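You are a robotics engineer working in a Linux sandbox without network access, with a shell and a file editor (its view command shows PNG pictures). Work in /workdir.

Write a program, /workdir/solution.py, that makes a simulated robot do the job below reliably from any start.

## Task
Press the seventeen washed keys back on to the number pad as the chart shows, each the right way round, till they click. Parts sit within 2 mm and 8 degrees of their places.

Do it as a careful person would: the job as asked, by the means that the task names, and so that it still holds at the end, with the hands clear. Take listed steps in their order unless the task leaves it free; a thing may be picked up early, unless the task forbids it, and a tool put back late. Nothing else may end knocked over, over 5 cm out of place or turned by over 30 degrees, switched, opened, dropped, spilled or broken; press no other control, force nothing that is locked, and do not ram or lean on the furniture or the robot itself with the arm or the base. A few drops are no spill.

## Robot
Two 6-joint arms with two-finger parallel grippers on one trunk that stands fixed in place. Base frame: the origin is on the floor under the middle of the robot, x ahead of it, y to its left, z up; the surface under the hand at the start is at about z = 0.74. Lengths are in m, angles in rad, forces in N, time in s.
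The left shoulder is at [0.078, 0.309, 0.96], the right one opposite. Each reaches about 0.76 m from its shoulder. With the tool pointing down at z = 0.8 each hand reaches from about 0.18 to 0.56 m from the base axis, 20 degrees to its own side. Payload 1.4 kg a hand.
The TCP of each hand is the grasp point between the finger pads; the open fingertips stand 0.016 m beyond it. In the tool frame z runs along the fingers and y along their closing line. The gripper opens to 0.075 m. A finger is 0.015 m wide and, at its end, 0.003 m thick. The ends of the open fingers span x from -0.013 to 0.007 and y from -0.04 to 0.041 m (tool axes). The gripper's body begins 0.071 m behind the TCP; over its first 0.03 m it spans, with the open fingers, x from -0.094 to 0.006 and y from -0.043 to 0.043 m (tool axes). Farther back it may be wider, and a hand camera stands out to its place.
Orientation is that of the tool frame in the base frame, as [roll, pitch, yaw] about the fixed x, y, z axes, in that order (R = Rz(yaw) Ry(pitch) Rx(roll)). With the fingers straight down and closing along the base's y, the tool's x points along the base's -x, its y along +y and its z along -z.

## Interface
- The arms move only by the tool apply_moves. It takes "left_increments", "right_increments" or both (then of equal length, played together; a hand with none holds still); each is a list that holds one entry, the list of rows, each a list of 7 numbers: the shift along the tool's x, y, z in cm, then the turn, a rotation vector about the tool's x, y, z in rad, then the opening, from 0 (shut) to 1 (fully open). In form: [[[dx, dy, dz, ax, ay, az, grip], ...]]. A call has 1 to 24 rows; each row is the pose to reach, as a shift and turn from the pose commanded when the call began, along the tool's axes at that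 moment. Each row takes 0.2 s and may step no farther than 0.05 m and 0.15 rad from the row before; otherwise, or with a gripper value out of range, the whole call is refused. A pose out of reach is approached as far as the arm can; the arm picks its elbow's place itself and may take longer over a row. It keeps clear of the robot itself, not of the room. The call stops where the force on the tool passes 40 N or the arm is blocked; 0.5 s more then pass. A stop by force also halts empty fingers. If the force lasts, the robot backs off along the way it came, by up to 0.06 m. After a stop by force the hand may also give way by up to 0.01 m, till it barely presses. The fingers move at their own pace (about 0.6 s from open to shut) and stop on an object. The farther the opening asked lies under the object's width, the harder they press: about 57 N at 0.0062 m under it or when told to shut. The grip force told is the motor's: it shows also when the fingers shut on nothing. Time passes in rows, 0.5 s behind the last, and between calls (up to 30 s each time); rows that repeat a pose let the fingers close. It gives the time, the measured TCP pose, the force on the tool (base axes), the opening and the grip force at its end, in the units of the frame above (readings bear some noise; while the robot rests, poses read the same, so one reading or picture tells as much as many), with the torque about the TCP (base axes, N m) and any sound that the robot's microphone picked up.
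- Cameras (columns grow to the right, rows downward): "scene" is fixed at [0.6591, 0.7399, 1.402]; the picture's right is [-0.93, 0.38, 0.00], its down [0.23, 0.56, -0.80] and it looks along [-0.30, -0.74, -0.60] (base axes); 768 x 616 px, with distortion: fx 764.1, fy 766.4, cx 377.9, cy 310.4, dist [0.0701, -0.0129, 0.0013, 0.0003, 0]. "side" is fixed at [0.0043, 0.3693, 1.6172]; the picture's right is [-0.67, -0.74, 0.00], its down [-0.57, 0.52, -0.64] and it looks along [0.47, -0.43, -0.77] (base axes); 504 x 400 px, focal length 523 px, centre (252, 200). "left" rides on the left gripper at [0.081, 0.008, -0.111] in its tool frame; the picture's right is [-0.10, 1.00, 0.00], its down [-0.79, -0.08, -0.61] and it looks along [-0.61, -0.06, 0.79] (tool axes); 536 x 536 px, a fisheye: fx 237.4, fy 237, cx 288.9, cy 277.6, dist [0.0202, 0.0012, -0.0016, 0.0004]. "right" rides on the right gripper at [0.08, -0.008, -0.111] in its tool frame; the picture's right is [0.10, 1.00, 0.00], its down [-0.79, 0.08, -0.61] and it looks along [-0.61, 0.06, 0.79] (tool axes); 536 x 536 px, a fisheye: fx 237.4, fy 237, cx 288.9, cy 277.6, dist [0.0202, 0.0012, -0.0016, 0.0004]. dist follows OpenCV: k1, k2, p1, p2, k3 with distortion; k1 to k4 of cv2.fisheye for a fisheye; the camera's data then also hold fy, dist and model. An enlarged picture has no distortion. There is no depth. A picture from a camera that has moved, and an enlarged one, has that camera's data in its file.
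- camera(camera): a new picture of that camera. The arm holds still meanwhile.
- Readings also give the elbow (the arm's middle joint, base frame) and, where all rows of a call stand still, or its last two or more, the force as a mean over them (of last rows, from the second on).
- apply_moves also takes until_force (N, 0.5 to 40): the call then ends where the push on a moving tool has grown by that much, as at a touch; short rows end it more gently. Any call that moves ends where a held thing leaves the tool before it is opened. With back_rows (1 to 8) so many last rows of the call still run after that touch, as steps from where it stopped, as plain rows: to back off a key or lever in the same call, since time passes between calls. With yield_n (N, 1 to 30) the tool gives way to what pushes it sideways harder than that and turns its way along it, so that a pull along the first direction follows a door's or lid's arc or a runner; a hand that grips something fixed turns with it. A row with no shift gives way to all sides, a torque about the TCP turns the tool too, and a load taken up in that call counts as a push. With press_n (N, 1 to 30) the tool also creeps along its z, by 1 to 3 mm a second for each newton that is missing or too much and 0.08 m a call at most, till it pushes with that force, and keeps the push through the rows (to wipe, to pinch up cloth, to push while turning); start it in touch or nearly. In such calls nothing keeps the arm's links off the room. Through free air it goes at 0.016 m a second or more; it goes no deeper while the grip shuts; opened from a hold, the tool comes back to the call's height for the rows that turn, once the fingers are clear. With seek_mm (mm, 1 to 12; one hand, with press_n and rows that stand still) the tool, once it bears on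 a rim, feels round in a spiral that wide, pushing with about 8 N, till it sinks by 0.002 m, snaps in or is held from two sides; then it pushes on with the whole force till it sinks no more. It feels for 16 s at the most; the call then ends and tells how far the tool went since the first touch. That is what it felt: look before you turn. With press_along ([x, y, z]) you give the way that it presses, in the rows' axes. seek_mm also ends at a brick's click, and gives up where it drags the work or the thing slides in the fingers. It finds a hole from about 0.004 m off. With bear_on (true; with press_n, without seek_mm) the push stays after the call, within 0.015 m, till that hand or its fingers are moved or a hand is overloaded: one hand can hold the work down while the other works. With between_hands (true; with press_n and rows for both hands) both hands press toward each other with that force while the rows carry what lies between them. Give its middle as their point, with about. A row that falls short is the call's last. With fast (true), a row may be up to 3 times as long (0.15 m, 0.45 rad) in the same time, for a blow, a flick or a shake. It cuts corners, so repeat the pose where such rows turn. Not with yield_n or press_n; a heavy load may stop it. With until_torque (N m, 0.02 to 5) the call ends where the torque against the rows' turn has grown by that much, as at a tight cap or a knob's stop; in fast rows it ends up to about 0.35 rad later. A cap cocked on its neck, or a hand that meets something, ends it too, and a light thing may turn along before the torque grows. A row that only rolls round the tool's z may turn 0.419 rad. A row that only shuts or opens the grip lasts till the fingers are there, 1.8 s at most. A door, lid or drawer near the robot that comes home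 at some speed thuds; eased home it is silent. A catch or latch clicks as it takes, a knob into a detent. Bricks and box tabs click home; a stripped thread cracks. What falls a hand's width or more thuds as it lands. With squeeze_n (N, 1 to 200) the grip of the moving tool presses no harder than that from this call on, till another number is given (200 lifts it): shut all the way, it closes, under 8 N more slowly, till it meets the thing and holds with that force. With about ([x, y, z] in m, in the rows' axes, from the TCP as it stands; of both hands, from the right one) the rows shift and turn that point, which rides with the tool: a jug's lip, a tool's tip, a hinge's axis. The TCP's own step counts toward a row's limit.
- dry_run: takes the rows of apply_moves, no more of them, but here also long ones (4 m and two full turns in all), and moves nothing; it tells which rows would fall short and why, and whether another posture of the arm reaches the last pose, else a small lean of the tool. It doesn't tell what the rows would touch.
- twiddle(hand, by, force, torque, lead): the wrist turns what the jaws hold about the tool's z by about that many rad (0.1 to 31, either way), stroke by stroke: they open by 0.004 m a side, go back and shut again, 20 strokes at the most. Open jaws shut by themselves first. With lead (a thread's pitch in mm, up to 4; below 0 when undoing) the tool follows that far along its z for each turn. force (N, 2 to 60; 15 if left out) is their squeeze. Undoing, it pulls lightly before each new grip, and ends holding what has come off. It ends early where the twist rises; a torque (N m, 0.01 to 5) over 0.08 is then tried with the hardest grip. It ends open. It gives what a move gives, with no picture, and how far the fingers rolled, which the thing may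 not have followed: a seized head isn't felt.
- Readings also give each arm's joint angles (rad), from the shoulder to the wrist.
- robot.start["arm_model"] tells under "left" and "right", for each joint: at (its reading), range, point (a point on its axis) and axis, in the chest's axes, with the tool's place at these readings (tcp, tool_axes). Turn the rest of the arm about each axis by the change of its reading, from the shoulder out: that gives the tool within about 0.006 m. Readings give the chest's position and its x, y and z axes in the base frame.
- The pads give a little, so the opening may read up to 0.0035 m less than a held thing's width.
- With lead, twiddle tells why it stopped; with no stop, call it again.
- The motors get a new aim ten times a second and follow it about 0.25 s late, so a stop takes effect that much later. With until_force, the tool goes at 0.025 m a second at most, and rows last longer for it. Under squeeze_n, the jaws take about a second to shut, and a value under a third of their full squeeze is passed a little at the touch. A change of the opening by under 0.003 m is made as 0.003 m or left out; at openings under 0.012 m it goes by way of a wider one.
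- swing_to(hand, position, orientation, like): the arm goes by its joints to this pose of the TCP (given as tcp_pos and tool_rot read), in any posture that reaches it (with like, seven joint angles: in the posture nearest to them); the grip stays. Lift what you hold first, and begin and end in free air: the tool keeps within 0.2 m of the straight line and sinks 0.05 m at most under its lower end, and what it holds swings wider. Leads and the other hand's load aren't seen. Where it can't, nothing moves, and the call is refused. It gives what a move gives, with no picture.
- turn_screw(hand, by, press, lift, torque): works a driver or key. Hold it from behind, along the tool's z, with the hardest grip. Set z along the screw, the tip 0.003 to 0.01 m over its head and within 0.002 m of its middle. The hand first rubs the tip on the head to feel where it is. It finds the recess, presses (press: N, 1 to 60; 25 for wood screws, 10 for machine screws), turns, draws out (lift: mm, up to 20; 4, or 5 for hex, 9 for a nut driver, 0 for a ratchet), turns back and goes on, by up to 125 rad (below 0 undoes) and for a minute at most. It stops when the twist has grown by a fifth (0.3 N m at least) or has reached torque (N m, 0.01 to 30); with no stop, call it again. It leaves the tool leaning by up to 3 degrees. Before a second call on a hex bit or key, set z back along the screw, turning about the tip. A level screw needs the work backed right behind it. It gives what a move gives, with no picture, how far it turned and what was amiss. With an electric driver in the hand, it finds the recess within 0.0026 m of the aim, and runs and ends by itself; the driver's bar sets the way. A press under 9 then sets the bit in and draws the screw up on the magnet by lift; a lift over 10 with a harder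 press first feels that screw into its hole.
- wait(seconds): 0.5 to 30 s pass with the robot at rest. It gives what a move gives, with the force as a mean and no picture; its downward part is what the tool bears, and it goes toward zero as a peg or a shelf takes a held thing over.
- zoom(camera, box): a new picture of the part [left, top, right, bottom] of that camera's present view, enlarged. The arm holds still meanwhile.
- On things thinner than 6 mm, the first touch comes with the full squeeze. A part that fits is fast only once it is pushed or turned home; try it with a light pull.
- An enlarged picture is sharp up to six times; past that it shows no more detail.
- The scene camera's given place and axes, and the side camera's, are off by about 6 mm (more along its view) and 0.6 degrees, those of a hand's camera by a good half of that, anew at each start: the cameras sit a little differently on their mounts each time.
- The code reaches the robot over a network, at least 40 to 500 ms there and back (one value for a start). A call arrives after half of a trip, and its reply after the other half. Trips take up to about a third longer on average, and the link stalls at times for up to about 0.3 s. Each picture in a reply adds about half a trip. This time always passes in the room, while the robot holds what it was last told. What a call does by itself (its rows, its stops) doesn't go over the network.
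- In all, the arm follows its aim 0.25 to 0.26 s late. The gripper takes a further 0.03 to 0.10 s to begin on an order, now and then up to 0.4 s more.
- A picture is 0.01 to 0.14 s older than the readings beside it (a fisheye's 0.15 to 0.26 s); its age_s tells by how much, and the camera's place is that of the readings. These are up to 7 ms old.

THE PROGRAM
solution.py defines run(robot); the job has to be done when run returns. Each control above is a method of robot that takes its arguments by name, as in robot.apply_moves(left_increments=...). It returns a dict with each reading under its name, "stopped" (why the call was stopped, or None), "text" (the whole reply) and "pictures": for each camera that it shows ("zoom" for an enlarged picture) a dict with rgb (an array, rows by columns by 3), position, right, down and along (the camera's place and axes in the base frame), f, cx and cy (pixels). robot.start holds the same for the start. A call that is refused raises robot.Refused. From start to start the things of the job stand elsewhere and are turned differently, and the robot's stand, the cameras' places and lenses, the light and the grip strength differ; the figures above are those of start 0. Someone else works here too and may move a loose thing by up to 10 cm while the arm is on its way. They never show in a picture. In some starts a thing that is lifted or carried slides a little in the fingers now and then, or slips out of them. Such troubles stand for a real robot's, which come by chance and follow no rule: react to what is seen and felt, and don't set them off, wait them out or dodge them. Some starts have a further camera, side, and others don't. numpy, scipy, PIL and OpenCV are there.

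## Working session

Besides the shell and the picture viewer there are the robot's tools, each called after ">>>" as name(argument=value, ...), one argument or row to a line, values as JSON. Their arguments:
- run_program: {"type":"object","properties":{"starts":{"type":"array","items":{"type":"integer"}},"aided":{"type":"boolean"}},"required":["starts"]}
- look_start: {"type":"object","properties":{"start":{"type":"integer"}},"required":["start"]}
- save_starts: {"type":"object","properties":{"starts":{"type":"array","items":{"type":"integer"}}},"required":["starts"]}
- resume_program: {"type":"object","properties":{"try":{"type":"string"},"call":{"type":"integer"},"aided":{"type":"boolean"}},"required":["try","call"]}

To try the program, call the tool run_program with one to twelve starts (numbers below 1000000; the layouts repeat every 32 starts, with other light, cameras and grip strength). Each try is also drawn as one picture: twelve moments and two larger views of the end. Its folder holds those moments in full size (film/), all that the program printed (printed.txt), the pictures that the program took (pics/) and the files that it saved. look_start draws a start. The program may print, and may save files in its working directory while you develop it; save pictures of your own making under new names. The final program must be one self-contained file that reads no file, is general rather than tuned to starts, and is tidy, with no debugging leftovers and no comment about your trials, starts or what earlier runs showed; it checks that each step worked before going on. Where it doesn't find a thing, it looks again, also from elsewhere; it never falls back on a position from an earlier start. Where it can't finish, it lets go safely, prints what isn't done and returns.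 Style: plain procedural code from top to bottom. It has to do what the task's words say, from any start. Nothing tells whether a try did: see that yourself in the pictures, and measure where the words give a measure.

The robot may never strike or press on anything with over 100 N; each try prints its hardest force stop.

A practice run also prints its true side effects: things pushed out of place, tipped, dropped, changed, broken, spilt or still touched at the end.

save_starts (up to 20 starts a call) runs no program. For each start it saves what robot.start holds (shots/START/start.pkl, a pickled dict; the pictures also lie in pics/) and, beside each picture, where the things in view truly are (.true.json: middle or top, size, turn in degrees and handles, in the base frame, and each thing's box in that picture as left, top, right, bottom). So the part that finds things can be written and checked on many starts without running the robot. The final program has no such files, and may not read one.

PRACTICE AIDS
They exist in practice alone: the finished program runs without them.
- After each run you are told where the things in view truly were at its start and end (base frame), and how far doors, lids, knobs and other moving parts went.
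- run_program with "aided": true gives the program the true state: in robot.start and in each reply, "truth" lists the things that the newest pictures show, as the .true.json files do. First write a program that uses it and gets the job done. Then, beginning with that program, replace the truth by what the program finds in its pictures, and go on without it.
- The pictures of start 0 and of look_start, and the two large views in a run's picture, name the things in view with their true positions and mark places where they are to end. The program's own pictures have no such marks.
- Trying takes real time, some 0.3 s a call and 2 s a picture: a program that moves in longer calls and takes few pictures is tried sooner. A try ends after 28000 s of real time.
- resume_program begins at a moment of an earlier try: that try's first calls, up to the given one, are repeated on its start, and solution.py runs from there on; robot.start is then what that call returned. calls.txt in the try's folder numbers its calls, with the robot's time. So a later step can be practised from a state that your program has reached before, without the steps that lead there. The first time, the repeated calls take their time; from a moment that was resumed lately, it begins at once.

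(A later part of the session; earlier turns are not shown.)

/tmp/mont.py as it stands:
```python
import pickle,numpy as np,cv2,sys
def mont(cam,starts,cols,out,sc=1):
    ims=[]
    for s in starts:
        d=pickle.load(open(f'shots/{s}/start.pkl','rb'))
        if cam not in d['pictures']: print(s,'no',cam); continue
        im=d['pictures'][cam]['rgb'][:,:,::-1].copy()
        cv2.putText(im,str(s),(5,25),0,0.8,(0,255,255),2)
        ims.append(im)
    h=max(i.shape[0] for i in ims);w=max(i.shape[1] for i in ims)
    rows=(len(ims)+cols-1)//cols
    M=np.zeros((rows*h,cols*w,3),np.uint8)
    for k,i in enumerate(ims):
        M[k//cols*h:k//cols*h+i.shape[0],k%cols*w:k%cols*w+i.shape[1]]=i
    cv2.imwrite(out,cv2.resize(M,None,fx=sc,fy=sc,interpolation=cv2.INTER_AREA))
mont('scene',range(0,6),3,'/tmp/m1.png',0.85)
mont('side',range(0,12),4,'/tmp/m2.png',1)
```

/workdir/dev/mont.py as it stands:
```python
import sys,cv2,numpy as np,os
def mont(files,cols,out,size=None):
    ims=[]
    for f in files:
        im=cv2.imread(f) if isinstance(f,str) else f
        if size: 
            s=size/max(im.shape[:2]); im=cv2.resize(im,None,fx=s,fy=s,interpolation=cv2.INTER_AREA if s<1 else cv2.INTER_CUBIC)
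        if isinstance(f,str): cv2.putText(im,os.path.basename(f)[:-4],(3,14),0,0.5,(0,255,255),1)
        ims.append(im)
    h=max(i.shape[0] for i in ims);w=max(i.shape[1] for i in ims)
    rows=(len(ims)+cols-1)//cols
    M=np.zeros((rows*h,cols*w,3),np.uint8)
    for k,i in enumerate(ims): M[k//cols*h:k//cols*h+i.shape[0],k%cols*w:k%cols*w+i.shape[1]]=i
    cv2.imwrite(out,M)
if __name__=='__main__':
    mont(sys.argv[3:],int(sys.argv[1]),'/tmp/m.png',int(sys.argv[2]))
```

```bash
cd /workdir && cat src/40_vision.py
```

```text
# ---------------------------------------------------------------- pictures

def look(arm, centre, radius):
    """An enlarged picture of the ball of this radius round `centre`."""
    camera, lens = camera_now(arm)[0], arm["lens"]
    local = placed(inverse(camera), centre)
    distance = np.linalg.norm(local)
    angle = min(np.arccos(local[2] / distance), 50 * DEG)
    middle = local[:2] / np.linalg.norm(local[:2]) * angle * lens["f"] + [lens["cx"], lens["cy"]]
    width = lens["rgb"].shape[1]
    half = int(np.clip(np.arctan(radius / distance) * lens["f"], width / 12, width / 5))
    u, v = np.clip(middle, half, width - half).astype(int).tolist()
    picture = arm["robot"].zoom(camera=arm["hand"], box=[u - half, v - half, u + half, v + half])["pictures"]["zoom"]
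    return hand_view(arm, picture)


def hand_view(arm, picture):
    rgb = cv2.GaussianBlur(np.asarray(picture["rgb"], np.float32), (0, 0), 0.7)
    view = {"rgb": rgb, "f": picture["f"], "middle": np.array([picture["cx"], picture["cy"]]), "camera": mount_of(arm)}
    view["hidden"] = outline_mask(view, finger_pieces(arm["gap"]))
    view["mount"], view["gap"] = view["camera"], arm["gap"]  # dbg
    view["camera"] = camera_now(arm)[0]
    return view


def pixels_of(view, points):
    local = placed(inverse(view["camera"]), points)
    return local[..., :2] / np.maximum(local[..., 2:], 0.01) * view["f"] + view["middle"]


def pixel_slopes(view, points, pivot):
    """How the pixels of these points move with a twist of theirs about `pivot`: an array of n x 2 x 6."""
    axes = view["camera"][:3, :3].T
    local = placed(inverse(view["camera"]), points)
    depth = local[:, 2, None, None]
    by_shift = (axes[:2] - local[:, :2, None] / depth * axes[2]) * view["f"] / depth
    return np.concatenate([by_shift, np.cross((points - pivot)[:, None], by_shift)], axis=2)


def pixels_per_metre(view, point):
    return view["f"] / max(placed(inverse(view["camera"]), point)[2], 0.01)


def point_under(view, pixels, height):
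    """Where the rays through these pixels meet the level plane at `height`."""
    flat = (np.asarray(pixels, float) - view["middle"]) / view["f"]
    rays = flat @ view["camera"][:3, :2].T + view["camera"][:3, 2]
    origin = view["camera"][:3, 3]
    return origin + rays * (height - origin[2]) / np.minimum(rays[..., 2:], -1e-3)


def sample(image, pixels):
    pixels = np.asarray(pixels, np.float32)
    grid = pixels.reshape(len(pixels), -1, 2)
    values = cv2.remap(image, grid, None, cv2.INTER_LINEAR, borderMode=cv2.BORDER_REPLICATE)
    return values.reshape(pixels.shape[:-1] + image.shape[2:])


def outline_mask(view, bodies):
    mask = np.zeros(view["rgb"].shape[:2], np.uint8)
    for points in bodies:
        pixels = np.clip(pixels_of(view, points), -20000, 20000)
        cv2.fillConvexPoly(mask, cv2.convexHull(np.round(pixels).astype(np.int32)), 1)
    return mask


def clear_space(hidden):
    """For each pixel, how far it is from the hidden ones and from the picture's border."""
    free = 1 - hidden
    free[[0, -1]] = free[:, [0, -1]] = 0
    return cv2.distanceTransform(free, cv2.DIST_L2, 3)


def not_bench(view):
    """Mask of the pixels whose hue is not the green of the bench."""
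    red, green, blue = np.log(cv2.GaussianBlur(view["rgb"], (0, 0), 0.7) + 8).transpose(2, 0, 1)
    greenness, blueness = green - 0.65 * red - 0.35 * blue, blue - red
    bench = greenness > 0.7 * np.percentile(greenness, 90)
    if not bench.any():
        return np.ones(bench.shape, np.uint8)
    other = (greenness < 0.6 * np.median(greenness[bench])) | (np.abs(blueness - np.median(blueness[bench])) > 0.45)
    return cv2.morphologyEx(other.astype(np.uint8), cv2.MORPH_OPEN, np.ones((2, 2)))


def spots_in(view, mask, height):
    """Middles of the patches of `mask` that lie wholly in the picture, and their areas in square mm."""
    _, _, stats, middles = cv2.connectedComponentsWithStats(mask.astype(np.uint8))
    whole = np.all((stats[:, :2] > 0) & (stats[:, :2] + stats[:, 2:4] < mask.shape[::-1]), axis=1)
    local = placed(inverse(view["camera"]), point_under(view, middles[whole], height))
    per_pixel = local[:, 2] ** 3 / np.linalg.norm(local, axis=1) / (view["f"] * MM) ** 2
    return middles[whole], stats[whole, cv2.CC_STAT_AREA] * per_pixel


def hide(view, bodies):
    """The same view, with what lies behind these convex bodies left out."""
    return dict(view, hidden=view["hidden"] | outline_mask(view, bodies))


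# ---------------------------------------------------------------- seeing keys

LEGEND_STEP = 0.25 * MM


@functools.cache
def top_grid(count):
    """A square grid of points on the top of a key, in the order of a picture of its legend."""
    steps = (np.arange(count) - (count - 1) / 2) * LEGEND_STEP
    x, y = np.meshgrid(steps, -steps)
    return np.stack([x, y, np.full_like(x, KEY_HEIGHT)], axis=-1)


@functools.cache
def legend_picture(name):
    """The legend on `top_grid(48)`: positive where it is lighter than its key, negative where darker."""
    loops = LEGENDS[name].split("|") + [FIGURE_BAR] * name.isdigit()
    loops = [np.array([pair.split(",") for pair in loop.split()], int) * [4, -4] + 240 for loop in loops]
    ink = cv2.fillPoly(np.zeros((481, 481), np.float32), [loop.astype(np.int32) for loop in loops], 1)
    ink = cv2.GaussianBlur(cv2.resize(ink, (48, 48), interpolation=cv2.INTER_AREA), (0, 0), 0.8)
    return ink if CHART[name][4] in ("blue", "grey") else -ink


def without_shading(picture):
    return picture - cv2.GaussianBlur(picture, (0, 0), 7)


@functools.cache
def legend_pattern(name):
    return without_shading(legend_picture(name))


def top_picture(view, pose, reach):
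    """The plane of the key's top as seen from straight above, out to `reach` beyond the legend's field."""
    grid = top_grid(48 + 2 * round(reach / LEGEND_STEP))
    return without_shading(sample(view["rgb"], pixels_of(view, placed(pose, grid)))[..., 0])


def match_legend(top, name, pose):
    """How well this legend shows in the top picture at `pose` (1 at best), and the pose shifted to where it does."""
    scores = cv2.matchTemplate(top, legend_pattern(name), cv2.TM_CCOEFF_NORMED)
    margin = len(scores) // 2
    row, column = np.array(np.unravel_index(scores[1:-1, 1:-1].argmax(), (2 * margin - 1,) * 2)) + 1
    x = column - margin + peak_offset(*scores[row, column - 1:column + 2])
    y = margin - row - peak_offset(*scores[row - 1:row + 2, column])
    return scores[row, column], pose @ frame(origin=[x * LEGEND_STEP, y * LEGEND_STEP, 0])


def peak_offset(before, peak, after):
    return np.clip((after - before) / np.maximum(2 * (2 * peak - before - after), 1e-9), -1, 1)


def legend_misses(view, name, pose, space):
    """Differences in brightness between the legend and the picture, and their slopes with the key's twist."""
    grid = top_grid(48).reshape(-1, 3)
    points = placed(pose, grid)
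    pixels = pixels_of(view, points)
    near_ink = cv2.dilate(np.abs(legend_picture(name)), np.ones((7, 7))).ravel() > 0.4
    seen = near_ink & (sample(space, pixels) > 4)
    if seen.sum() < 0.5 * near_ink.sum():
        return np.zeros(0), np.zeros((0, 6))
    around = sample(view["rgb"], pixels[seen, None] + [[0, 0], [1, 0], [0, 1], [-1, 0], [0, -1]])[..., 0]
    gradient = (around[:, 1:3] - around[:, 3:]) / 2
    terms = np.column_stack([legend_picture(name).ravel()[seen], grid[seen] / KEY_HEIGHT])
    weights = np.linalg.lstsq(terms, around[:, 0], rcond=None)[0]
    slopes = np.einsum("ni,nij->nj", gradient, pixel_slopes(view, points[seen], pose[:3, 3]))
    noise = 0.4 * abs(weights[0]) + 5
    return (terms @ weights - around[:, 0]) / noise, slopes / noise


def outline_misses(view, size, pose, space, reach):
    """Distances in pixels from the key's outline to the nearest clear edges, and their slopes with its twist."""
    corners = placed(pose, key_corners(size))
    pixels = pixels_of(view, corners)
    ring = cv2.convexHull(pixels.astype(np.float32), returnPoints=False).ravel()
    sides = pixels[np.roll(ring, -1)] - pixels[ring]
    lengths = np.linalg.norm(sides, axis=1)
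    along = (np.arange(120) + 0.5) / 120 * lengths.sum()
    side = np.searchsorted(np.cumsum(lengths), along)
    rest = ((np.cumsum(lengths)[side] - along) / lengths[side])[:, None]
    points = corners[ring][side] * rest + corners[np.roll(ring, -1)][side] * (1 - rest)
    tangents = sides[side] / lengths[side, None]
    normals = tangents[:, ::-1] * [1, -1]
    pixels = pixels_of(view, points)
    steps = np.arange(-round(2 * reach) - 2, round(2 * reach) + 3) / 2
    lines = pixels[:, None] + steps[:, None] * normals[:, None]
    colours = sum(sample(view["rgb"], lines + aside * tangents[:, None]) for aside in (-1.5, 0, 1.5)) / 3
    strength = np.linalg.norm(colours[:, 2:] - colours[:, :-2], axis=2)
    best = (strength[:, 1:-1] * np.exp(-0.5 * (steps[2:-2] / reach) ** 2)).argmax(axis=1) + 1
    before, peak, after = (strength[np.arange(len(best)), best + step] for step in (-1, 0, 1))
    misses = steps[best + 1] + peak_offset(before, peak, after) / 2
    clear = (peak > 2.5) & (peak >= before) & (peak >= after) & (sample(space, pixels) > reach + 2)
    slopes = np.einsum("ni,nij->nj", normals, pixel_slopes(view, points, pose[:3, 3]))
    return misses[clear], slopes[clear]


def fit_key(view, size, pose, spread, name=None, reach=1.0 * MM):
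    """Fit a key's pose to its outline and, if named, its legend. `spread` is how far its twist may be off.

    Returns the pose and the share of the outline that lies on edges.
    """
    space = clear_space(view["hidden"])
    guess, stiffness = pose, np.diag(1 / np.square(spread))
    for wide in np.geomspace(max(reach * pixels_per_metre(view, pose[:3, 3]), 2), 1.0, 8).clip(1.5):
        misses, slopes = outline_misses(view, size, pose, space, wide)
        weights = 1 / (1 + (3 * misses / wide) ** 2) / 0.8 ** 2
        normal = stiffness + slopes.T * weights @ slopes
        pull = stiffness @ twist_between(pose, guess) + slopes.T @ (weights * misses)
        if name:
            shades, shade_slopes = legend_misses(view, name, pose, space)
            normal, pull = normal + shade_slopes.T @ shade_slopes, pull + shade_slopes.T @ shades
        pose = nudged(pose, np.linalg.solve(normal, pull))
    return pose, np.sum(np.abs(misses) < 0.8) / 120


STANDING = np.array([10 * MM, 10 * MM, 3 * MM, 0.7 * DEG, 0.7 * DEG, 15 * DEG])
HELD = np.array([3 * MM, 3 * MM, 3 * MM, 8 * DEG, 8 * DEG, 8 * DEG])


def judge_key(view, name, pose, spread, reach):
    """Fit this key near `pose`. Returns how well its legend and its outline agree, and its pose."""
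    pose = match_legend(top_picture(view, pose, reach), name, pose)[1]
    pose, share = fit_key(view, size_of(name), pose, spread, name)
    return match_legend(top_picture(view, pose, 0.5 * MM), name, pose)[0], share, pose


def track_key(view, name, pose, spread, reach):
    """The pose of this key if it is seen within `reach` of `pose`, else None."""
    score, share, found = judge_key(view, name, pose, spread, reach)
    keep("track", view, pose=found, name=name, guess=pose, spread=spread, reach=reach, quality=(score, share))
    return found if score > 0.7 and share > 0.15 else None


def read_key(view, centre):
    """Name and pose of the key that stands upright at `centre`, or None."""
    guesses = []
    for yaw in np.arange(0, 360, 10) * DEG:
        pose = frame(rotation(UP * yaw), [*centre[:2], BENCH_Z])
        top = top_picture(view, pose, 8 * MM)
        guesses += [(*match_legend(top, name, pose), name) for name in CHART]
    guesses.sort(key=lambda guess: -guess[0])
    fits = [(*judge_key(view, name, pose, STANDING, 1 * MM), name) for _, pose, name in guesses[:14]]
    score, share, pose, name = max(fits, key=lambda fit: fit[0] + 0.4 * fit[1])
    keep("read", view, pose=pose, name=name, centre=centre, quality=(score, share))
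    dbg("  read", NPIC[0], name, "%.2f %.2f" % (score, share), pose[:3, 3] / MM, "%.0f" % (yaw_of(pose) / DEG))
    return (name, pose) if score > 0.85 and share > 0.35 else None


# ---------------------------------------------------------------- seeing the pad and the fingers

def stem_spots(view):
    """Pixels and areas of the spots that have the colour and about the size of a stem."""
    red, green, blue = view["rgb"].transpose(2, 0, 1)
    mask = (red - np.maximum(green, blue) > 0.27 * (red + 15)) & (green - blue < 0.17 * red + 3)
    spots, areas = spots_in(view, mask, BENCH_Z + STEM_Z)
    sized = (areas > 5) & (areas < 32)
    return spots[sized], areas[sized]


def best_shift(stems, places, reach):
    """The shift up to `reach` that lays the stems best on these places, and then their distances from them."""
    offsets = (places[None] - stems[:, None])[..., :2]
    shifts = np.vstack([[0, 0], offsets[np.linalg.norm(offsets, axis=2) < reach]])
    apart = np.linalg.norm(offsets[None] - shifts[:, None, None], axis=3)
    best = np.minimum(apart.min(axis=2), 7 * MM).sum(axis=1).argmin()
    return np.append(shifts[best], 0), apart[best]


def read_pad(view):
    """The pose of the bare pad if its stems show in `view`, else None."""
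    places = point_under(view, stem_spots(view)[0], BENCH_Z + STEM_Z)
    if len(places) < len(CHART) - 1:
        return None
    fits = []
    for yaw in np.arange(0, 360, 2) * DEG:
        pad = frame(rotation(UP * yaw), [*np.median(places, axis=0)[:2], BENCH_Z])
        stems = np.array([seat_of({"pad": pad}, name, STEM_Z)[:3, 3] for name in CHART])
        shift, apart = best_shift(stems, places, 0.03)
        fits.append((np.minimum(apart.min(axis=1), 7 * MM).mean(), shifted(pad, shift)))
    miss, pad = min(fits, key=lambda fit: fit[0])
    dbg("  pad", miss / MM, pad[:3, 3] / MM, yaw_of(pad) / DEG)
    return pad if miss < 3.5 * MM else None


def stem_marks(job, view, space, reach):
    """Pairs of a bare stem's middle and the pixel where it is seen."""
    stems = np.array([seat_of(job, name, STEM_Z)[:3, 3] for name in CHART if name not in job["seated"]])
    spots, areas = stem_spots(view)
    if not len(stems) or not len(spots):
        return []
    apart = best_shift(stems, point_under(view, spots, BENCH_Z + STEM_Z), reach)[1]
    paired = apart.min(axis=1) < 7 * MM
    nearest = apart.argmin(axis=1)[paired]
    return [(stem, spots[spot]) for stem, spot in zip(stems[paired], nearest)
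            if areas[spot] > 0.75 * np.median(areas[nearest])
            and sample(space, spots)[spot] > 4 * MM * pixels_per_metre(view, stem)]


def legend_marks(job, view, space, reach):
    """Pairs of the middle of a seated key's top and the pixel where it is seen."""
    marks = []
    for name in job["clicked"]:
        seat = seat_of(job, name)
        score, seen = match_legend(top_picture(view, seat, reach), name, seat)
        ink = top_grid(48)[np.abs(legend_picture(name)) > 0.4]
        if score > 0.75 and sample(space, pixels_of(view, placed(seen, ink))).min() > 3:
            marks.append((placed(seat, UP * KEY_HEIGHT), pixels_of(view, placed(seen, UP * KEY_HEIGHT))))
    return marks


def sight_pad(job, arm, view, reach=8 * MM):
    """Correct the arm's errors by the bare stems and the seated keys in `view`. Returns how many of them agree."""
    among_keys = hide(view, [body_of(name, seat_of(job, name)) for name in job["seated"]])
    marks = stem_marks(job, view, clear_space(among_keys["hidden"]), reach)
    marks += legend_marks(job, view, clear_space(view["hidden"]), reach)
    if len(marks) < 2:
        return 0
    points, pixels = (np.array(column) for column in zip(*marks))

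    def measure():
        view["camera"][:], by_error = camera_now(arm)
        slopes = -pixel_slopes(view, points, view["camera"][:3, 3]).reshape(-1, 6) @ by_error
        return (pixels - pixels_of(view, points)).ravel() / 0.5, slopes / 0.5

    before = view["camera"].copy()  # dbg
    learn_error(arm, measure)
    keep("pad", view, points=points, pixels=pixels, before=before, pad=job["pad"], hand=arm["hand"])
    return int(np.sum(np.abs(measure()[0]).reshape(-1, 2).max(axis=1) < 4))


def look_at_fingers(arm):
    lens = arm["lens"]
    u, v = round(lens["cx"]), round(lens["cy"] - 0.12 * lens["f"])
    half = round(0.33 * lens["f"])
    picture = arm["robot"].zoom(camera=arm["hand"], box=[u - half, v - half, u + half, v + half])["pictures"]["zoom"]
    return hand_view(arm, picture)


def sight_fingertips(arm, views):
    """Correct the camera's place on the hand by the tips of the open fingers, which are dark in all `views`."""
    view = dict(views[0], camera=mount_of(arm))
    green = np.max([each["rgb"][..., 1] for each in views], axis=0)
    tips = np.array([(FINGERTIP + [0, arm["gap"] / 2, 0]) * [1, side, 1] for side in (-1, 1)])
    steps = np.arange(-90, 91) * 0.1 * MM * pixels_per_metre(view, tips[0])
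    expected = pixels_of(view, tips)
    across = (expected[1] - expected[0]) / np.linalg.norm(expected[1] - expected[0])
    back = across[::-1] * [-1, 1]
    pixels = []
    for middle in expected:
        patch = sample(green, middle + steps[:, None, None] * back + steps[:, None] * across)
        dark = patch < (np.percentile(patch[-20:], 10) + np.median(patch[:100])) / 2
        labels = cv2.connectedComponents(dark.astype(np.uint8))[1]
        rows, columns = np.nonzero(labels == 1 + np.bincount(labels[-1], minlength=2)[1:].argmax())
        if not len(rows) or rows.min() == 0:
            return False
        pixels.append(middle + steps[rows.min()] * back + steps[columns[rows < rows.min() + 8]].mean() * across)
    pixels = np.array(pixels)
    if np.linalg.norm(np.diff(pixels - expected, axis=0)) > 0.08 * np.linalg.norm(np.diff(expected, axis=0)):
        return False

    def measure():
        view["camera"] = mount_of(arm)
        slopes = np.zeros((4, len(USUAL_ERROR)))
        slopes[:, MOUNT] = -pixel_slopes(view, tips, view["camera"][:3, 3]).reshape(4, 6)
        return (pixels - pixels_of(view, tips)).ravel() / 0.7, slopes / 0.7

    learn_error(arm, measure)
    return True
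```

```bash
cd /workdir && cat src/50_plan.py src/60_search.py
```

```text
# ---------------------------------------------------------------- choosing grips and ways

CRUISE_Z = BENCH_Z + 0.085
# How far the fingers reach down a key's sides: to fit between the keys on the pad, and where there is room.
SHALLOW, DEEP = 4.5 * MM, 10 * MM
SEATING_LEANS = np.array([15, 20, 25, 30, 35, 40, 44]) * DEG
ALL_LEANS = np.array([-25, -10, 5, 20, 32, 44]) * DEG
# Outermost points of the gripper's body and of its camera, in the tool frame.
HAND_POINTS = np.array([(x, y, z) for x, wide, z in [(-94, 43, -71), (6, 43, -71), (75, 22, -92), (100, 22, -108)]
                        for y in (-wide, wide)]) * MM
MAP_STEP = 0.005
MAP_CELLS = np.stack(np.meshgrid(np.arange(0.1, 0.9, MAP_STEP), np.arange(-0.7, 0.7, MAP_STEP), BENCH_Z), -1)[:, :, 0]


def over_pad(job, points, margin):
    return np.all(np.abs(placed(inverse(job["pad"]), points)[..., :2]) < PAD_BOX[:2] + margin, axis=-1)


def on_map(image, points):
    return sample(image, (points - MAP_CELLS[0, 0])[:, :2] / MAP_STEP)


def heights_under(job, points, name):
    """How high things stand under these points, but for the named key.

    Where no bare bench has been seen, something is taken to rise steeply, except on the robot's own side.
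    """
    heights = 1.5 * on_map(job["unseen"], points) * (points[:, 0] > 0.3)
    heights[over_pad(job, points, 25 * MM)] = 5 * MM
    heights[over_pad(job, points, 3 * MM)] = PAD_BOX[2]
    for other, pose in job["loose"].items():
        if other != name:
            outline = cv2.convexHull(body_of(other, pose)[:, :2].astype(np.float32))
            for index in np.flatnonzero(np.linalg.norm(points - middle_of(pose), axis=1) < 0.03):
                if cv2.pointPolygonTest(outline, points[index, :2].tolist(), True) > -3 * MM:
                    heights[index] = max(heights[index], 17 * MM)
    return BENCH_Z + heights


def width_in_grip(name, grip):
    return np.ptp(key_corners(size_of(name)) @ grip[:3, 1])


def strain(arm, tool):
    """How awkward this pose of the tool is; an arm near full stretch is unsteady."""
    angles = joints_for(arm, tool, margin=0.1)
    if angles is None:
        return np.inf
    lean = np.arcsin(-tool[2, 0])
    return 12 * max(1.35 - angles[2], 0) ** 2 + 10 * (lean - 20 * DEG) ** 2


def strain_on_bench(job, arm, name, pose, grip):
    """The strain of holding the key at `pose`; endless if the hand has no room there, more if the view is barred."""
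    tool = pose @ grip
    low, high = np.array(finger_pieces(width_in_grip(name, grip) + 10 * MM))[::2].reshape(2, 2, 4, 3).swapaxes(0, 1)
    fingers = np.linspace(low, high, 5).reshape(-1, 3)
    hand = placed(tool, np.vstack([fingers, HAND_POINTS]))
    if np.any(heights_under(job, hand, name) > np.maximum(hand[:, 2], BENCH_Z + 6 * MM)):
        return np.inf
    sight = np.linspace(middle_of(pose), placed(tool, arm["mount"][:3, 3]), 20)
    barred = np.max(heights_under(job, sight, name) - sight[:, 2])
    return strain(arm, tool) + max(barred, 0) / (3 * MM)


def grip_on(pose, heading, lean, depth):
    """The tool's pose in the key's frame, with the fingers' lowest corner `depth` under the top of a standing key."""
    axes = tool_axes(heading, lean)
    ends = np.array([(x, 0, FINGER_SECTIONS[0][0]) for x in FINGER_SECTIONS[0][1:3]]) * MM @ axes.T
    tip = np.append(np.average(ends, axis=0, weights=[1, 5 if depth == SHALLOW else 1])[:2], ends[:, 2].min())
    return inverse(pose) @ frame(axes, pose[:3, 3] + UP * (KEY_HEIGHT - depth) - tip)


def seating_plan(job, name, pose):
    """The easiest way to take the key from `pose` straight to its seat: strain, arm, grip and the seat's turn."""
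    plans = [(np.inf, None, None, None)]
    for arm, quarter, lean in itertools.product(job["arms"], range(0, 4, SAME_AFTER.get(name, 4)), SEATING_LEANS):
        grip = grip_on(pose, yaw_of(pose) + (quarter + 1) * np.pi / 2, lean, SHALLOW)
        seat = seat_of(job, name) @ frame(rotation(UP * -quarter * np.pi / 2))
        at_seat = strain(arm, seat @ grip)
        if at_seat < 3.5:
            plans.append((2 * at_seat + strain_on_bench(job, arm, name, pose, grip), arm, grip, seat))
    return min(plans, key=lambda plan: plan[0])


def free_spots(job, name):
    """Bare places to set a key down: some between the arms, and some before each of them."""
    cells = MAP_CELLS[::5, ::5].reshape(-1, 3)
    bare = on_map(cv2.dilate(job["unseen"], np.ones((17, 17))), cells) == 0
    bare &= ~over_pad(job, cells, 35 * MM)
    for other, pose in job["loose"].items():
        bare &= (np.linalg.norm(cells - pose[:3, 3], axis=1) > 0.055) | (other == name)
    cells = cells[bare]
    middles = [(0.36, 0, BENCH_Z), (0.36, 0.2, BENCH_Z), (0.36, -0.2, BENCH_Z)]
    return [cell for middle in middles for cell in cells[np.linalg.norm(cells - middle, axis=1).argsort()[:6:2]]]


def relay_plan(job, name, pose):
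    """A way to set the key down where it is better placed: arm, grip and the key's new pose, or None."""
    takes = []
    for arm, quarter, lean in itertools.product(job["arms"], range(4), ALL_LEANS):
        grip = grip_on(pose, yaw_of(pose) + quarter * np.pi / 2, lean, DEEP)
        takes.append((strain_on_bench(job, arm, name, pose, grip), arm, grip))
    takes = [take for take in takes if take[0] < np.inf]
    best, plan = np.inf, None
    for turn in np.array([0, 30, -30, 60, -60, 90, -90, 130, -130]) * DEG:
        for spot in free_spots(job, name):
            goal = frame(rotation(UP * (yaw_of(job["pad"]) + turn)), spot)
            onward = min(seating_plan(job, name, goal)[0], 40 + 20 * abs(turn) + 50 * abs(spot[1]))
            for cost, arm, grip in takes:
                if onward + cost < best:
                    total = onward + cost + strain_on_bench(job, arm, name, goal, grip)
                    if total < best:
                        best, plan = total, (arm, grip, goal)
        if best < 12 and turn <= 0:
            break
    dbg("  relay cost %.1f" % best)
    return plan


def travel(job, arm, goal, gap=None):
    """Bring the tool to `goal` over the top of the pad and the keys, and round what stands behind the pad."""
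    for other in job["arms"]:
        if other is not arm and not other["parked"]:
            park(job, other)
    arm["parked"] = False
    return cruise(job, arm, goal, gap)


def cruise(job, arm, goal, gap):
    start, end = tool_now(arm), joints_for(arm, goal, margin=0.04)
    if end is None:
        return False
    if np.linalg.norm(twist_between(start, goal) * [1, 1, 0, 0.1, 0.1, 0.1]) < 0.015:
        return go(arm, goal, gap=gap)
    out, back = (shifted(pose, UP * max(CRUISE_Z - pose[2, 3], 0)) for pose in (start, goal))
    farthest = job["pad"][0, 3] + 0.07
    near_out, near_back = (shifted(pose, [min(farthest - pose[0, 3], 0), 0, 0]) for pose in (out, back))
    halfway = frame(true_tool(arm, (joints_now(arm) + end) / 2)[0][:3, :3], (near_out + near_back)[:3, 3] / 2)
    way = [start, out, near_out] + [halfway] * int(abs(end - joints_now(arm))[5] > 1.5) + [near_back, back, goal]
    return go(arm, *(pose for last, pose in zip(way, way[1:]) if not np.allclose(last, pose)), gap=gap)


def park(job, arm):
    aside = np.array([0.25, np.sign(arm["foot"][1]) * 0.13, 0])
    arm["parked"] = cruise(job, arm, frame(tool_axes(0, 0), [*(arm["foot"] + aside)[:2], BENCH_Z + 0.22]), None)


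def view_from(job, arm, point, distance, radius, swing=0.0):
    """Move the camera to face `point` clear of the fingers and take a picture of it, or None if it cannot."""
    heading = bearing(arm, point) + swing
    for lean in np.array([15, 25, 35, 45]) * DEG:
        axes = tool_axes(heading, lean)
        sight = rotation([0, -5 * DEG, 0]) @ (UP * distance)
        tool = frame(axes, point - axes @ (arm["mount"][:3, 3] + sight))
        safe = tool[0, 3] < job["pad"][0, 3] + 0.12 and tool[2, 3] > CRUISE_Z
        if safe and joints_for(arm, tool, margin=0.2) is not None and travel(job, arm, tool, FULL_GAP):
            return look(arm, point, radius)
    return None


def nearer_arm(job, point):
    return min(job["arms"], key=lambda arm: np.linalg.norm(arm["foot"] - point))

# ---------------------------------------------------------------- finding the pad and the keys

def search_points(near, offset=0.0):
    """Points that cover the bench within the arms' reach, the nearest first."""
    points = np.array([(x, y + offset, BENCH_Z) for x in (0.31, 0.48, 0.65) for y in np.arange(-0.5, 0.51, 0.2)])
    return points[np.linalg.norm(points - near, axis=1).argsort()]


def find_pad(job):
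    """Look for the bare stems. Returns the arm that saw them."""
    ahead = job["pad"][:3, 3]
    for point in [ahead, *search_points(ahead)]:
        arm = nearer_arm(job, point)
        view = view_from(job, arm, point, 0.33, 0.14)
        spots = [] if view is None else stem_spots(view)[0]
        if len(spots) >= 4:
            view = view_from(job, arm, point_under(view, np.median(spots, axis=0), BENCH_Z + STEM_Z), 0.22, 0.09)
            pad = None if view is None else read_pad(view)
            if pad is not None:
                job["pad"] = pad
                return arm
    return None


def calibrate(job, arm):
    """Learn the arm's errors from several views of the pad. Tells whether it could."""
    middle = job["pad"][:3, 3] + UP * STEM_Z
    good = 0
    for distance, swing in [(0.26, 0), (0.18, 0.6), (0.18, -0.6), (0.22, 0), (0.3, 0.3), (0.3, -0.3)]:
        view = view_from(job, arm, middle, distance, 0.07 if good else 0.11, swing)
        seen = 0 if view is None else sight_pad(job, arm, view, 0.03 if good else 0.07)
        dbg("  cal", arm["hand"], NPIC[0], seen, arm["error"][OFFSET] / MM, arm["error"][BASE] / MM)
        good += seen >= 12
        if good == 3:
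            return True
    return False


def centre_world(job, arm):
    """Move the pad's place by what the first sight of it was off, so that the arm's base is where it is told to be."""
    level = arm["error"][BASE] * [1, 1, 0, 0, 0, 1]
    foot = frame(origin=arm["foot"])
    job["pad"] = foot @ inverse(nudged(foot, level)) @ job["pad"]
    arm["error"][BASE] -= level


def find_fingertips(job, arm):
    """Learn how the camera sits on the hand, with the bench as the fingers' background."""
    views = []
    for heading in np.array([0, 20, -20, 35, -35]) * DEG:
        axes = tool_axes(heading, 0)
        if travel(job, arm, frame(axes, [*(arm["foot"] - 0.27 * axes[:, 0])[:2], CRUISE_Z]), FULL_GAP):
            views.append(look_at_fingers(arm))
            if len(views) > 1 and sight_fingertips(arm, views):
                dbg("  mount", arm["hand"], NPIC[0], arm["error"][MOUNT] / MM)
                return True
    return False


def map_bench(job, view, things):
    """Note where the view shows bare bench, and how far each other place lies from any such."""
    bench = ((things == 0) & (clear_space(view["hidden"]) > 2)).astype(np.uint8)
    job["bench"] |= sample(bench, pixels_of(view, MAP_CELLS))
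    roomy = cv2.morphologyEx(job["bench"], cv2.MORPH_OPEN, np.ones((2, 2)))
    without_keys = cv2.morphologyEx(roomy, cv2.MORPH_CLOSE, np.ones((9, 9)))
    job["unseen"] = cv2.distanceTransform(1 - without_keys, cv2.DIST_L2, 3) * MAP_STEP


def survey(job, point, swing):
    """Look at the bench round `point` and read every key there that is not known yet."""
    arm = nearer_arm(job, point)
    view = view_from(job, arm, point, 0.31, 0.135, swing)
    if view is None:
        return
    things = not_bench(view)
    map_bench(job, view, things)
    holder = placed(job["pad"], np.array(list(itertools.product([-1, 1], [-1, 1], [0, 0.5]))) * PAD_BOX)
    spots, areas = spots_in(view, things > hide(view, [holder])["hidden"], BENCH_Z + KEY_HEIGHT / 2)
    keep("survey", view, spots=spots, areas=areas)
    for centre in point_under(view, spots[(areas > 150) & (areas < 1600)], BENCH_Z + KEY_HEIGHT / 2):
        if all(np.linalg.norm(middle_of(pose) - centre) > 12 * MM for pose in job["loose"].values()):
            key = read_key(look(arm, centre, 0.03), centre)
            if key:
                note_key(job, *key)


def note_key(job, name, pose):
    job["loose"][name] = frame(rotation(UP * yaw_of(pose)), pose[:3, 3])
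    job["seated"].discard(name)
    job["clicked"].discard(name)


def search(job, names, near):
    """Survey the bench, outward from `near` and then from other sides, until these keys are found."""
    views = [(near * [1, 1, 0] + UP * BENCH_Z, 0.0)]
    for offset, swing in [(0.0, 0.0), (0.07, 0.5), (-0.07, -0.5)]:
        views += [(point, swing) for point in search_points(near, offset)]
    for point, swing in views:
        survey(job, point, swing)
        if all(name in job["loose"] for name in names):
            return True
    return False
```

```bash
cd /workdir && cat src/70_handle.py dev/rec.py dev/show.py
```

```text
# ---------------------------------------------------------------- handling keys

SQUEEZE = 10
# How much wider than a key's top the fingers open on the pad: free of this key and of its neighbours.
RELEASE_ROOM = 4.1 * MM


def keys_in_front(job, view, name, pose):
    """Bodies of the other keys that are nearer to the camera than this one."""
    poses = {other: seat_of(job, other) for other in job["seated"]} | job["loose"]
    eye = view["camera"][:3, 3]
    return [body_of(other, place) for other, place in poses.items()
            if other != name and np.linalg.norm(place[:3, 3] - eye) < np.linalg.norm(pose[:3, 3] - eye)]


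def see_loose_key(job, arm, name, reach):
    """Bring the key's pose up to date from a new picture; a key that is no longer there is forgotten."""
    pose = job["loose"].pop(name)
    job["last seen"][name] = pose[:3, 3]
    view = look(arm, middle_of(pose), 0.022 + reach)
    found = track_key(hide(view, keys_in_front(job, view, name, pose)), name, pose, STANDING, reach)
    if found is not None:
        note_key(job, name, found)
    dbg("   see", name, NPIC[0], np.round(DUMP[-1]["quality"], 2).tolist(), found is None or tw(twist_between(pose, found)))
    return found is not None


def holds(arm):
    return arm["gap"] > 9 * MM


def held_pose(arm):
    return tool_now(arm) @ arm["held"]


def see_held_key(job, arm, name, view):
    """Bring the key's pose in the hand up to date. Tells whether it was seen there."""
    pose = held_pose(arm)
    found = track_key(hide(view, keys_in_front(job, view, name, pose)), name, pose, HELD, 5 * MM)
    if found is not None:
        arm["held"] = inverse(tool_now(arm)) @ found
    dbg("   held", NPIC[0], np.round(DUMP[-1]["quality"], 2).tolist(), found is None or tw(twist_between(np.eye(4), inverse(pose) @ found)), arm["gap"], placed(inverse(arm["held"]), [.006, 0, .016]) / MM)
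    return found is not None


def pick(job, arm, name, grip):
    """Take the key with this grip and lift it. Tells whether it is in the hand."""
    tip = FINGERTIP * [1, 0, 1]
    if not travel(job, arm, shifted(job["loose"][name] @ grip, UP * 0.025), width_in_grip(name, grip) + 10 * MM):
        return False
    if not see_loose_key(job, arm, name, 14 * MM):
        return False
    tool = job["loose"][name] @ grip
    if not go(arm, shifted(tool, UP * 0.014), tool, stride=0.005):
        return False
    for _ in range(3):
        if not see_loose_key(job, arm, name, 5 * MM):
            return False
        if trim(arm, tip, placed(job["loose"][name] @ grip, tip), 0.5 * MM) < 1.5 * MM:
            break
    arm["held"] = inverse(tool_now(arm)) @ job["loose"].pop(name)
    arm["held"][1, 3] = 0
    set_gap(arm, 0, squeeze_n=SQUEEZE)
    go(arm, shifted(tool_now(arm), UP * 0.025), stride=0.01)
    if holds(arm):
        see_held_key(job, arm, name, look(arm, middle_of(held_pose(arm)), 0.027))
    return holds(arm)


def put_down(job, arm, name, goal):
    """Set the held key down on the bench at `goal` and lift the hand off it."""
    tool = goal @ inverse(arm["held"])
    if travel(job, arm, shifted(tool, UP * 0.015)) and go(arm, shifted(tool, UP * 0.004), stride=0.004):
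        lower(arm, arm["held"][:3, 3], goal[2, 3] + 1 * MM)
    job["last seen"][name] = held_pose(arm)[:3, 3]
    if holds(arm):
        ramp(arm, joints_now(arm) + lead_for(arm, 0), 1)
        note_key(job, name, held_pose(arm))
    set_gap(arm, arm["gap"] + 10 * MM)
    go(arm, shifted(tool_now(arm), UP * 0.025), stride=0.01)


def see_key_over_pad(job, arm, name, seat, reach=8 * MM):
    """Look at the held key and the pad together. Returns the key's twist from its seat, or None if it can't tell."""
    if not holds(arm):
        return None
    pose = held_pose(arm)
    job["last seen"][name] = pose[:3, 3]
    inward = (job["pad"][:3, 3] - seat[:3, 3]) * [0.3, 0.3, 0]
    view = look(arm, (pose[:3, 3] + middle_of(seat)) / 2 + inward, 0.045)
    marks = sight_pad(job, arm, hide(view, [body_of(name, pose)]), reach)
    see_held_key(job, arm, name, view)
    dbg("   over", NPIC[0], marks, tw(twist_between(np.eye(4), inverse(seat_of(job, name)) @ held_pose(arm) @ frame(seat[:3, :3].T @ job["pad"][:3, :3]))))
    return twist_between(seat, held_pose(arm)) if marks >= 2 else None


def find_stem(job, arm, name, seat):
    """Bring the held key down until the stem is in its socket. Tells whether it is."""
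    for offset in np.array([(0, 0), (0, 0), (0, 1), (0, -1), (0.8, 0), (-0.8, 0), (0, 2), (0, -2)]) * MM:
        target = seat[:3, 3] + job["pad"][:3, :3] @ [*offset, STEM_TOP - SEAT_Z - 0.7 * MM]
        go(arm, shifted(seat @ inverse(arm["held"]), UP * 7 * MM), stride=0.003)
        for _ in range(4):
            if see_key_over_pad(job, arm, name, seat) is None:
                return False
            if trim(arm, arm["held"][:3, 3], target, 0.35 * MM, landing=True) < 0.7 * MM:
                break
        lower(arm, arm["held"][:3, 3], seat[2, 3] + 1 * MM)
        miss = see_key_over_pad(job, arm, name, seat)
        if miss is None:
            return False
        if miss[2] < 2.2 * MM and np.linalg.norm(miss[:2]) < 2 * MM:
            return True
        go(arm, shifted(tool_now(arm), UP * 0.008), stride=0.003)
    return False


def let_go_on_pad(job, arm, name):
    """Open the fingers just clear of the seated key, so that they don't wedge between its neighbours, and lift."""
    sides = np.argmax(np.abs(arm["held"][1, :2]))
    top = 2 * KEY_SECTIONS[-1][0] * MM + (size_of(name)[sides] - 1) * PITCH
    set_gap(arm, top + RELEASE_ROOM)
    dbg("   open", arm["gap"], arm["robot"].last[arm["hand"] + "_gripper_force"])
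    go(arm, shifted(tool_now(arm), UP * 0.012), stride=0.003)


def seat_key(job, arm, name, seat):
    """Carry the held key to its seat and press it home. Tells whether it is on its stem."""
    if not travel(job, arm, shifted(seat @ inverse(arm["held"]), UP * 0.022)):
        return False
    arm["heard"] = ""
    if see_key_over_pad(job, arm, name, seat, 12 * MM) is None or not find_stem(job, arm, name, seat):
        return False
    if bear_down(arm, arm["held"][:3, 3], (14, 18, 21)):
        job["clicked"].add(name)
    job["seated"].add(name)
    let_go_on_pad(job, arm, name)
    view = look(arm, middle_of(seat), 0.045)  # dbg
    dbg("   after", NPIC[0], sight_pad(job, arm, view), tw(twist_between(DUMP[-1].get("before", view["camera"]), view["camera"])))
    return True


def advance_key(job, name):
    """Do the next step for one key: find it, move it to a better place, or seat it."""
    if name not in job["loose"] and not search(job, [name], job["last seen"].get(name, job["pad"][:3, 3])):
        return
    cost, arm, grip, seat = seating_plan(job, name, job["loose"][name])
    dbg("KEY", name, "cost %.1f" % cost, arm and (arm["hand"], round(np.arcsin(-grip[2, 0]) / DEG)), "t", job["arms"][0]["robot"].last["t"], "call", CALLS[0])
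    if cost < 12:
        if pick(job, arm, name, grip) and not seat_key(job, arm, name, seat):
            raise SystemExit("seat failed")  # dbg
        return
    plan = relay_plan(job, name, job["loose"][name])
    if plan:
        arm, grip, goal = plan
        dbg("  relay", arm["hand"], round(np.arcsin(-grip[2, 0]) / DEG), goal[:3, 3] / MM, yaw_of(goal) / DEG)
        if pick(job, arm, name, grip):
            put_down(job, arm, name, goal)


def run(robot):
    job = {
        "arms": [new_arm(robot, hand) for hand in ("right", "left")], "pad": frame(origin=[0.5, 0, BENCH_Z]),
        "bench": np.zeros(MAP_CELLS.shape[:2], np.uint8), "loose": {}, "last seen": {}, "seated": set(),
        "clicked": set(),
    }
    first = find_pad(job)
    if first is None or not calibrate(job, first):
        print("Not done: the number pad was not found.")
        return
    centre_world(job, first)
    second = next(arm for arm in job["arms"] if arm is not first)
    if not (find_fingertips(job, first) and calibrate(job, second) and find_fingertips(job, second)):
        print("Not done: the hands could not be calibrated.")
        return
    dbg("PAD", job["pad"][:3, 3] / MM, yaw_of(job["pad"]) / DEG)
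    search(job, CHART, job["pad"][:3, 3])
    keep("map", None, bench=job["bench"].copy(), unseen=job["unseen"], loose=dict(job["loose"]))
    for name in CHART:
        for _ in range(4):
            if name not in job["seated"]:
                advance_key(job, name)
    for arm in job["arms"]:
        park(job, arm)
    print("missing", [name for name in CHART if name not in job["clicked"]])


import pickle as _pickle
np.set_printoptions(precision=1, suppress=True, linewidth=200)
DUMP = []
_LOG = open('dbg.txt', 'w')
def dbg(*a): print(*a, file=_LOG, flush=True)
def tw(t): return np.r_[t[:3] / MM, t[3:] / DEG]
def keep(tag, view=None, **k):
    if view is not None:
        view = dict(view, rgb=None, hidden=np.packbits(view['hidden']), camera=view['camera'].copy(), n=NPIC[0])
    DUMP.append(dict(tag=tag, view=view, **k))
NPIC = [0]; CALLS = [0]; MAXCALLS = globals().get('MAXCALLS', 1800)
class Rec:
    def __init__(s, r): s.r = r; s.start = r.start; s.Refused = r.Refused
    def __getattr__(s, n):
        def f(**k):
            CALLS[0] += 1
            if CALLS[0] > MAXCALLS: raise SystemExit('call cap')
            out = getattr(s.r, n)(**k)
            if n in ('zoom', 'camera'): NPIC[0] += 1; s.truth = out.get('truth')
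            else:
                s.last = out
                for key, v in out.items():
                    if key not in s.start and 'mean force' not in key and 'allow a turn' not in key and key not in ('truth',) and v != 'snap': dbg('   >>', key, v)
                if out['stopped']: dbg('   >> STOP', out['stopped'])
            return out
        return f
_run = run
def run(robot):
    try: _run(Rec(robot))
    finally: _pickle.dump(DUMP, open('log.pkl', 'wb'))
import sys,glob,pickle,json; sys.path.insert(0,'/workdir/dev')
from mont import mont
exec(''.join(open(f).read() for f in sorted(glob.glob('/workdir/src/*.py'))))
np.set_printoptions(precision=1, suppress=True, linewidth=200)
def dbg(*a): print(*a)
def keep(*a,**k): pass
NPIC=[0]
def tw(t): return np.r_[t[:3] / MM, t[3:] / DEG]
def rundir(r): return glob.glob('/workdir/runs/%03d_*'%int(r))[0]
def picfile(r,n): return sorted((f for f in glob.glob(rundir(r)+'/pics/*.png') if '/000_' not in f[-16:]),key=lambda f:int(f.split('/')[-1].split('_')[0]))[n-1]
def log(r): return pickle.load(open(rundir(r)+'/log.pkl','rb'))
def getview(r,e):
    v=dict(e['view']); v['rgb']=cv2.GaussianBlur(cv2.imread(picfile(r,v['n']))[:,:,::-1].astype(np.float32),(0,0),0.7)
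    v['hidden']=np.unpackbits(v['hidden']).reshape(v['rgb'].shape[:2]); v['camera']=v['camera'].copy(); return v
def draw(r,n,L):
    im=cv2.imread(picfile(r,n)); im=(255*(im/max(im.max(),1))**0.75).astype(np.uint8)
    for e in L:
        if e['view'] is not None and e['view']['n']==n and e.get('pose') is not None:
            h=cv2.convexHull((pixels_of(e['view'],placed(e['pose'],key_corners(e.get('size') or size_of(e['name']))))*16).astype(np.int32)); cv2.polylines(im,[h],True,(255,0,255),1,cv2.LINE_AA,4)
        if e['tag']=='pad' and e['view']['n']==n:
            for p in e['pixels']: cv2.circle(im,tuple(int(x) for x in p),5,(0,255,255),1)
    cv2.putText(im,str(n),(5,28),0,1,(0,255,255),2); return im
if __name__=='__main__':
    r=sys.argv[1]
    try: L=log(r)
    except Exception: L=[]
    mont([draw(r,int(n),L) for n in sys.argv[4:]],int(sys.argv[2]),'/tmp/m.png',int(sys.argv[3]))
```

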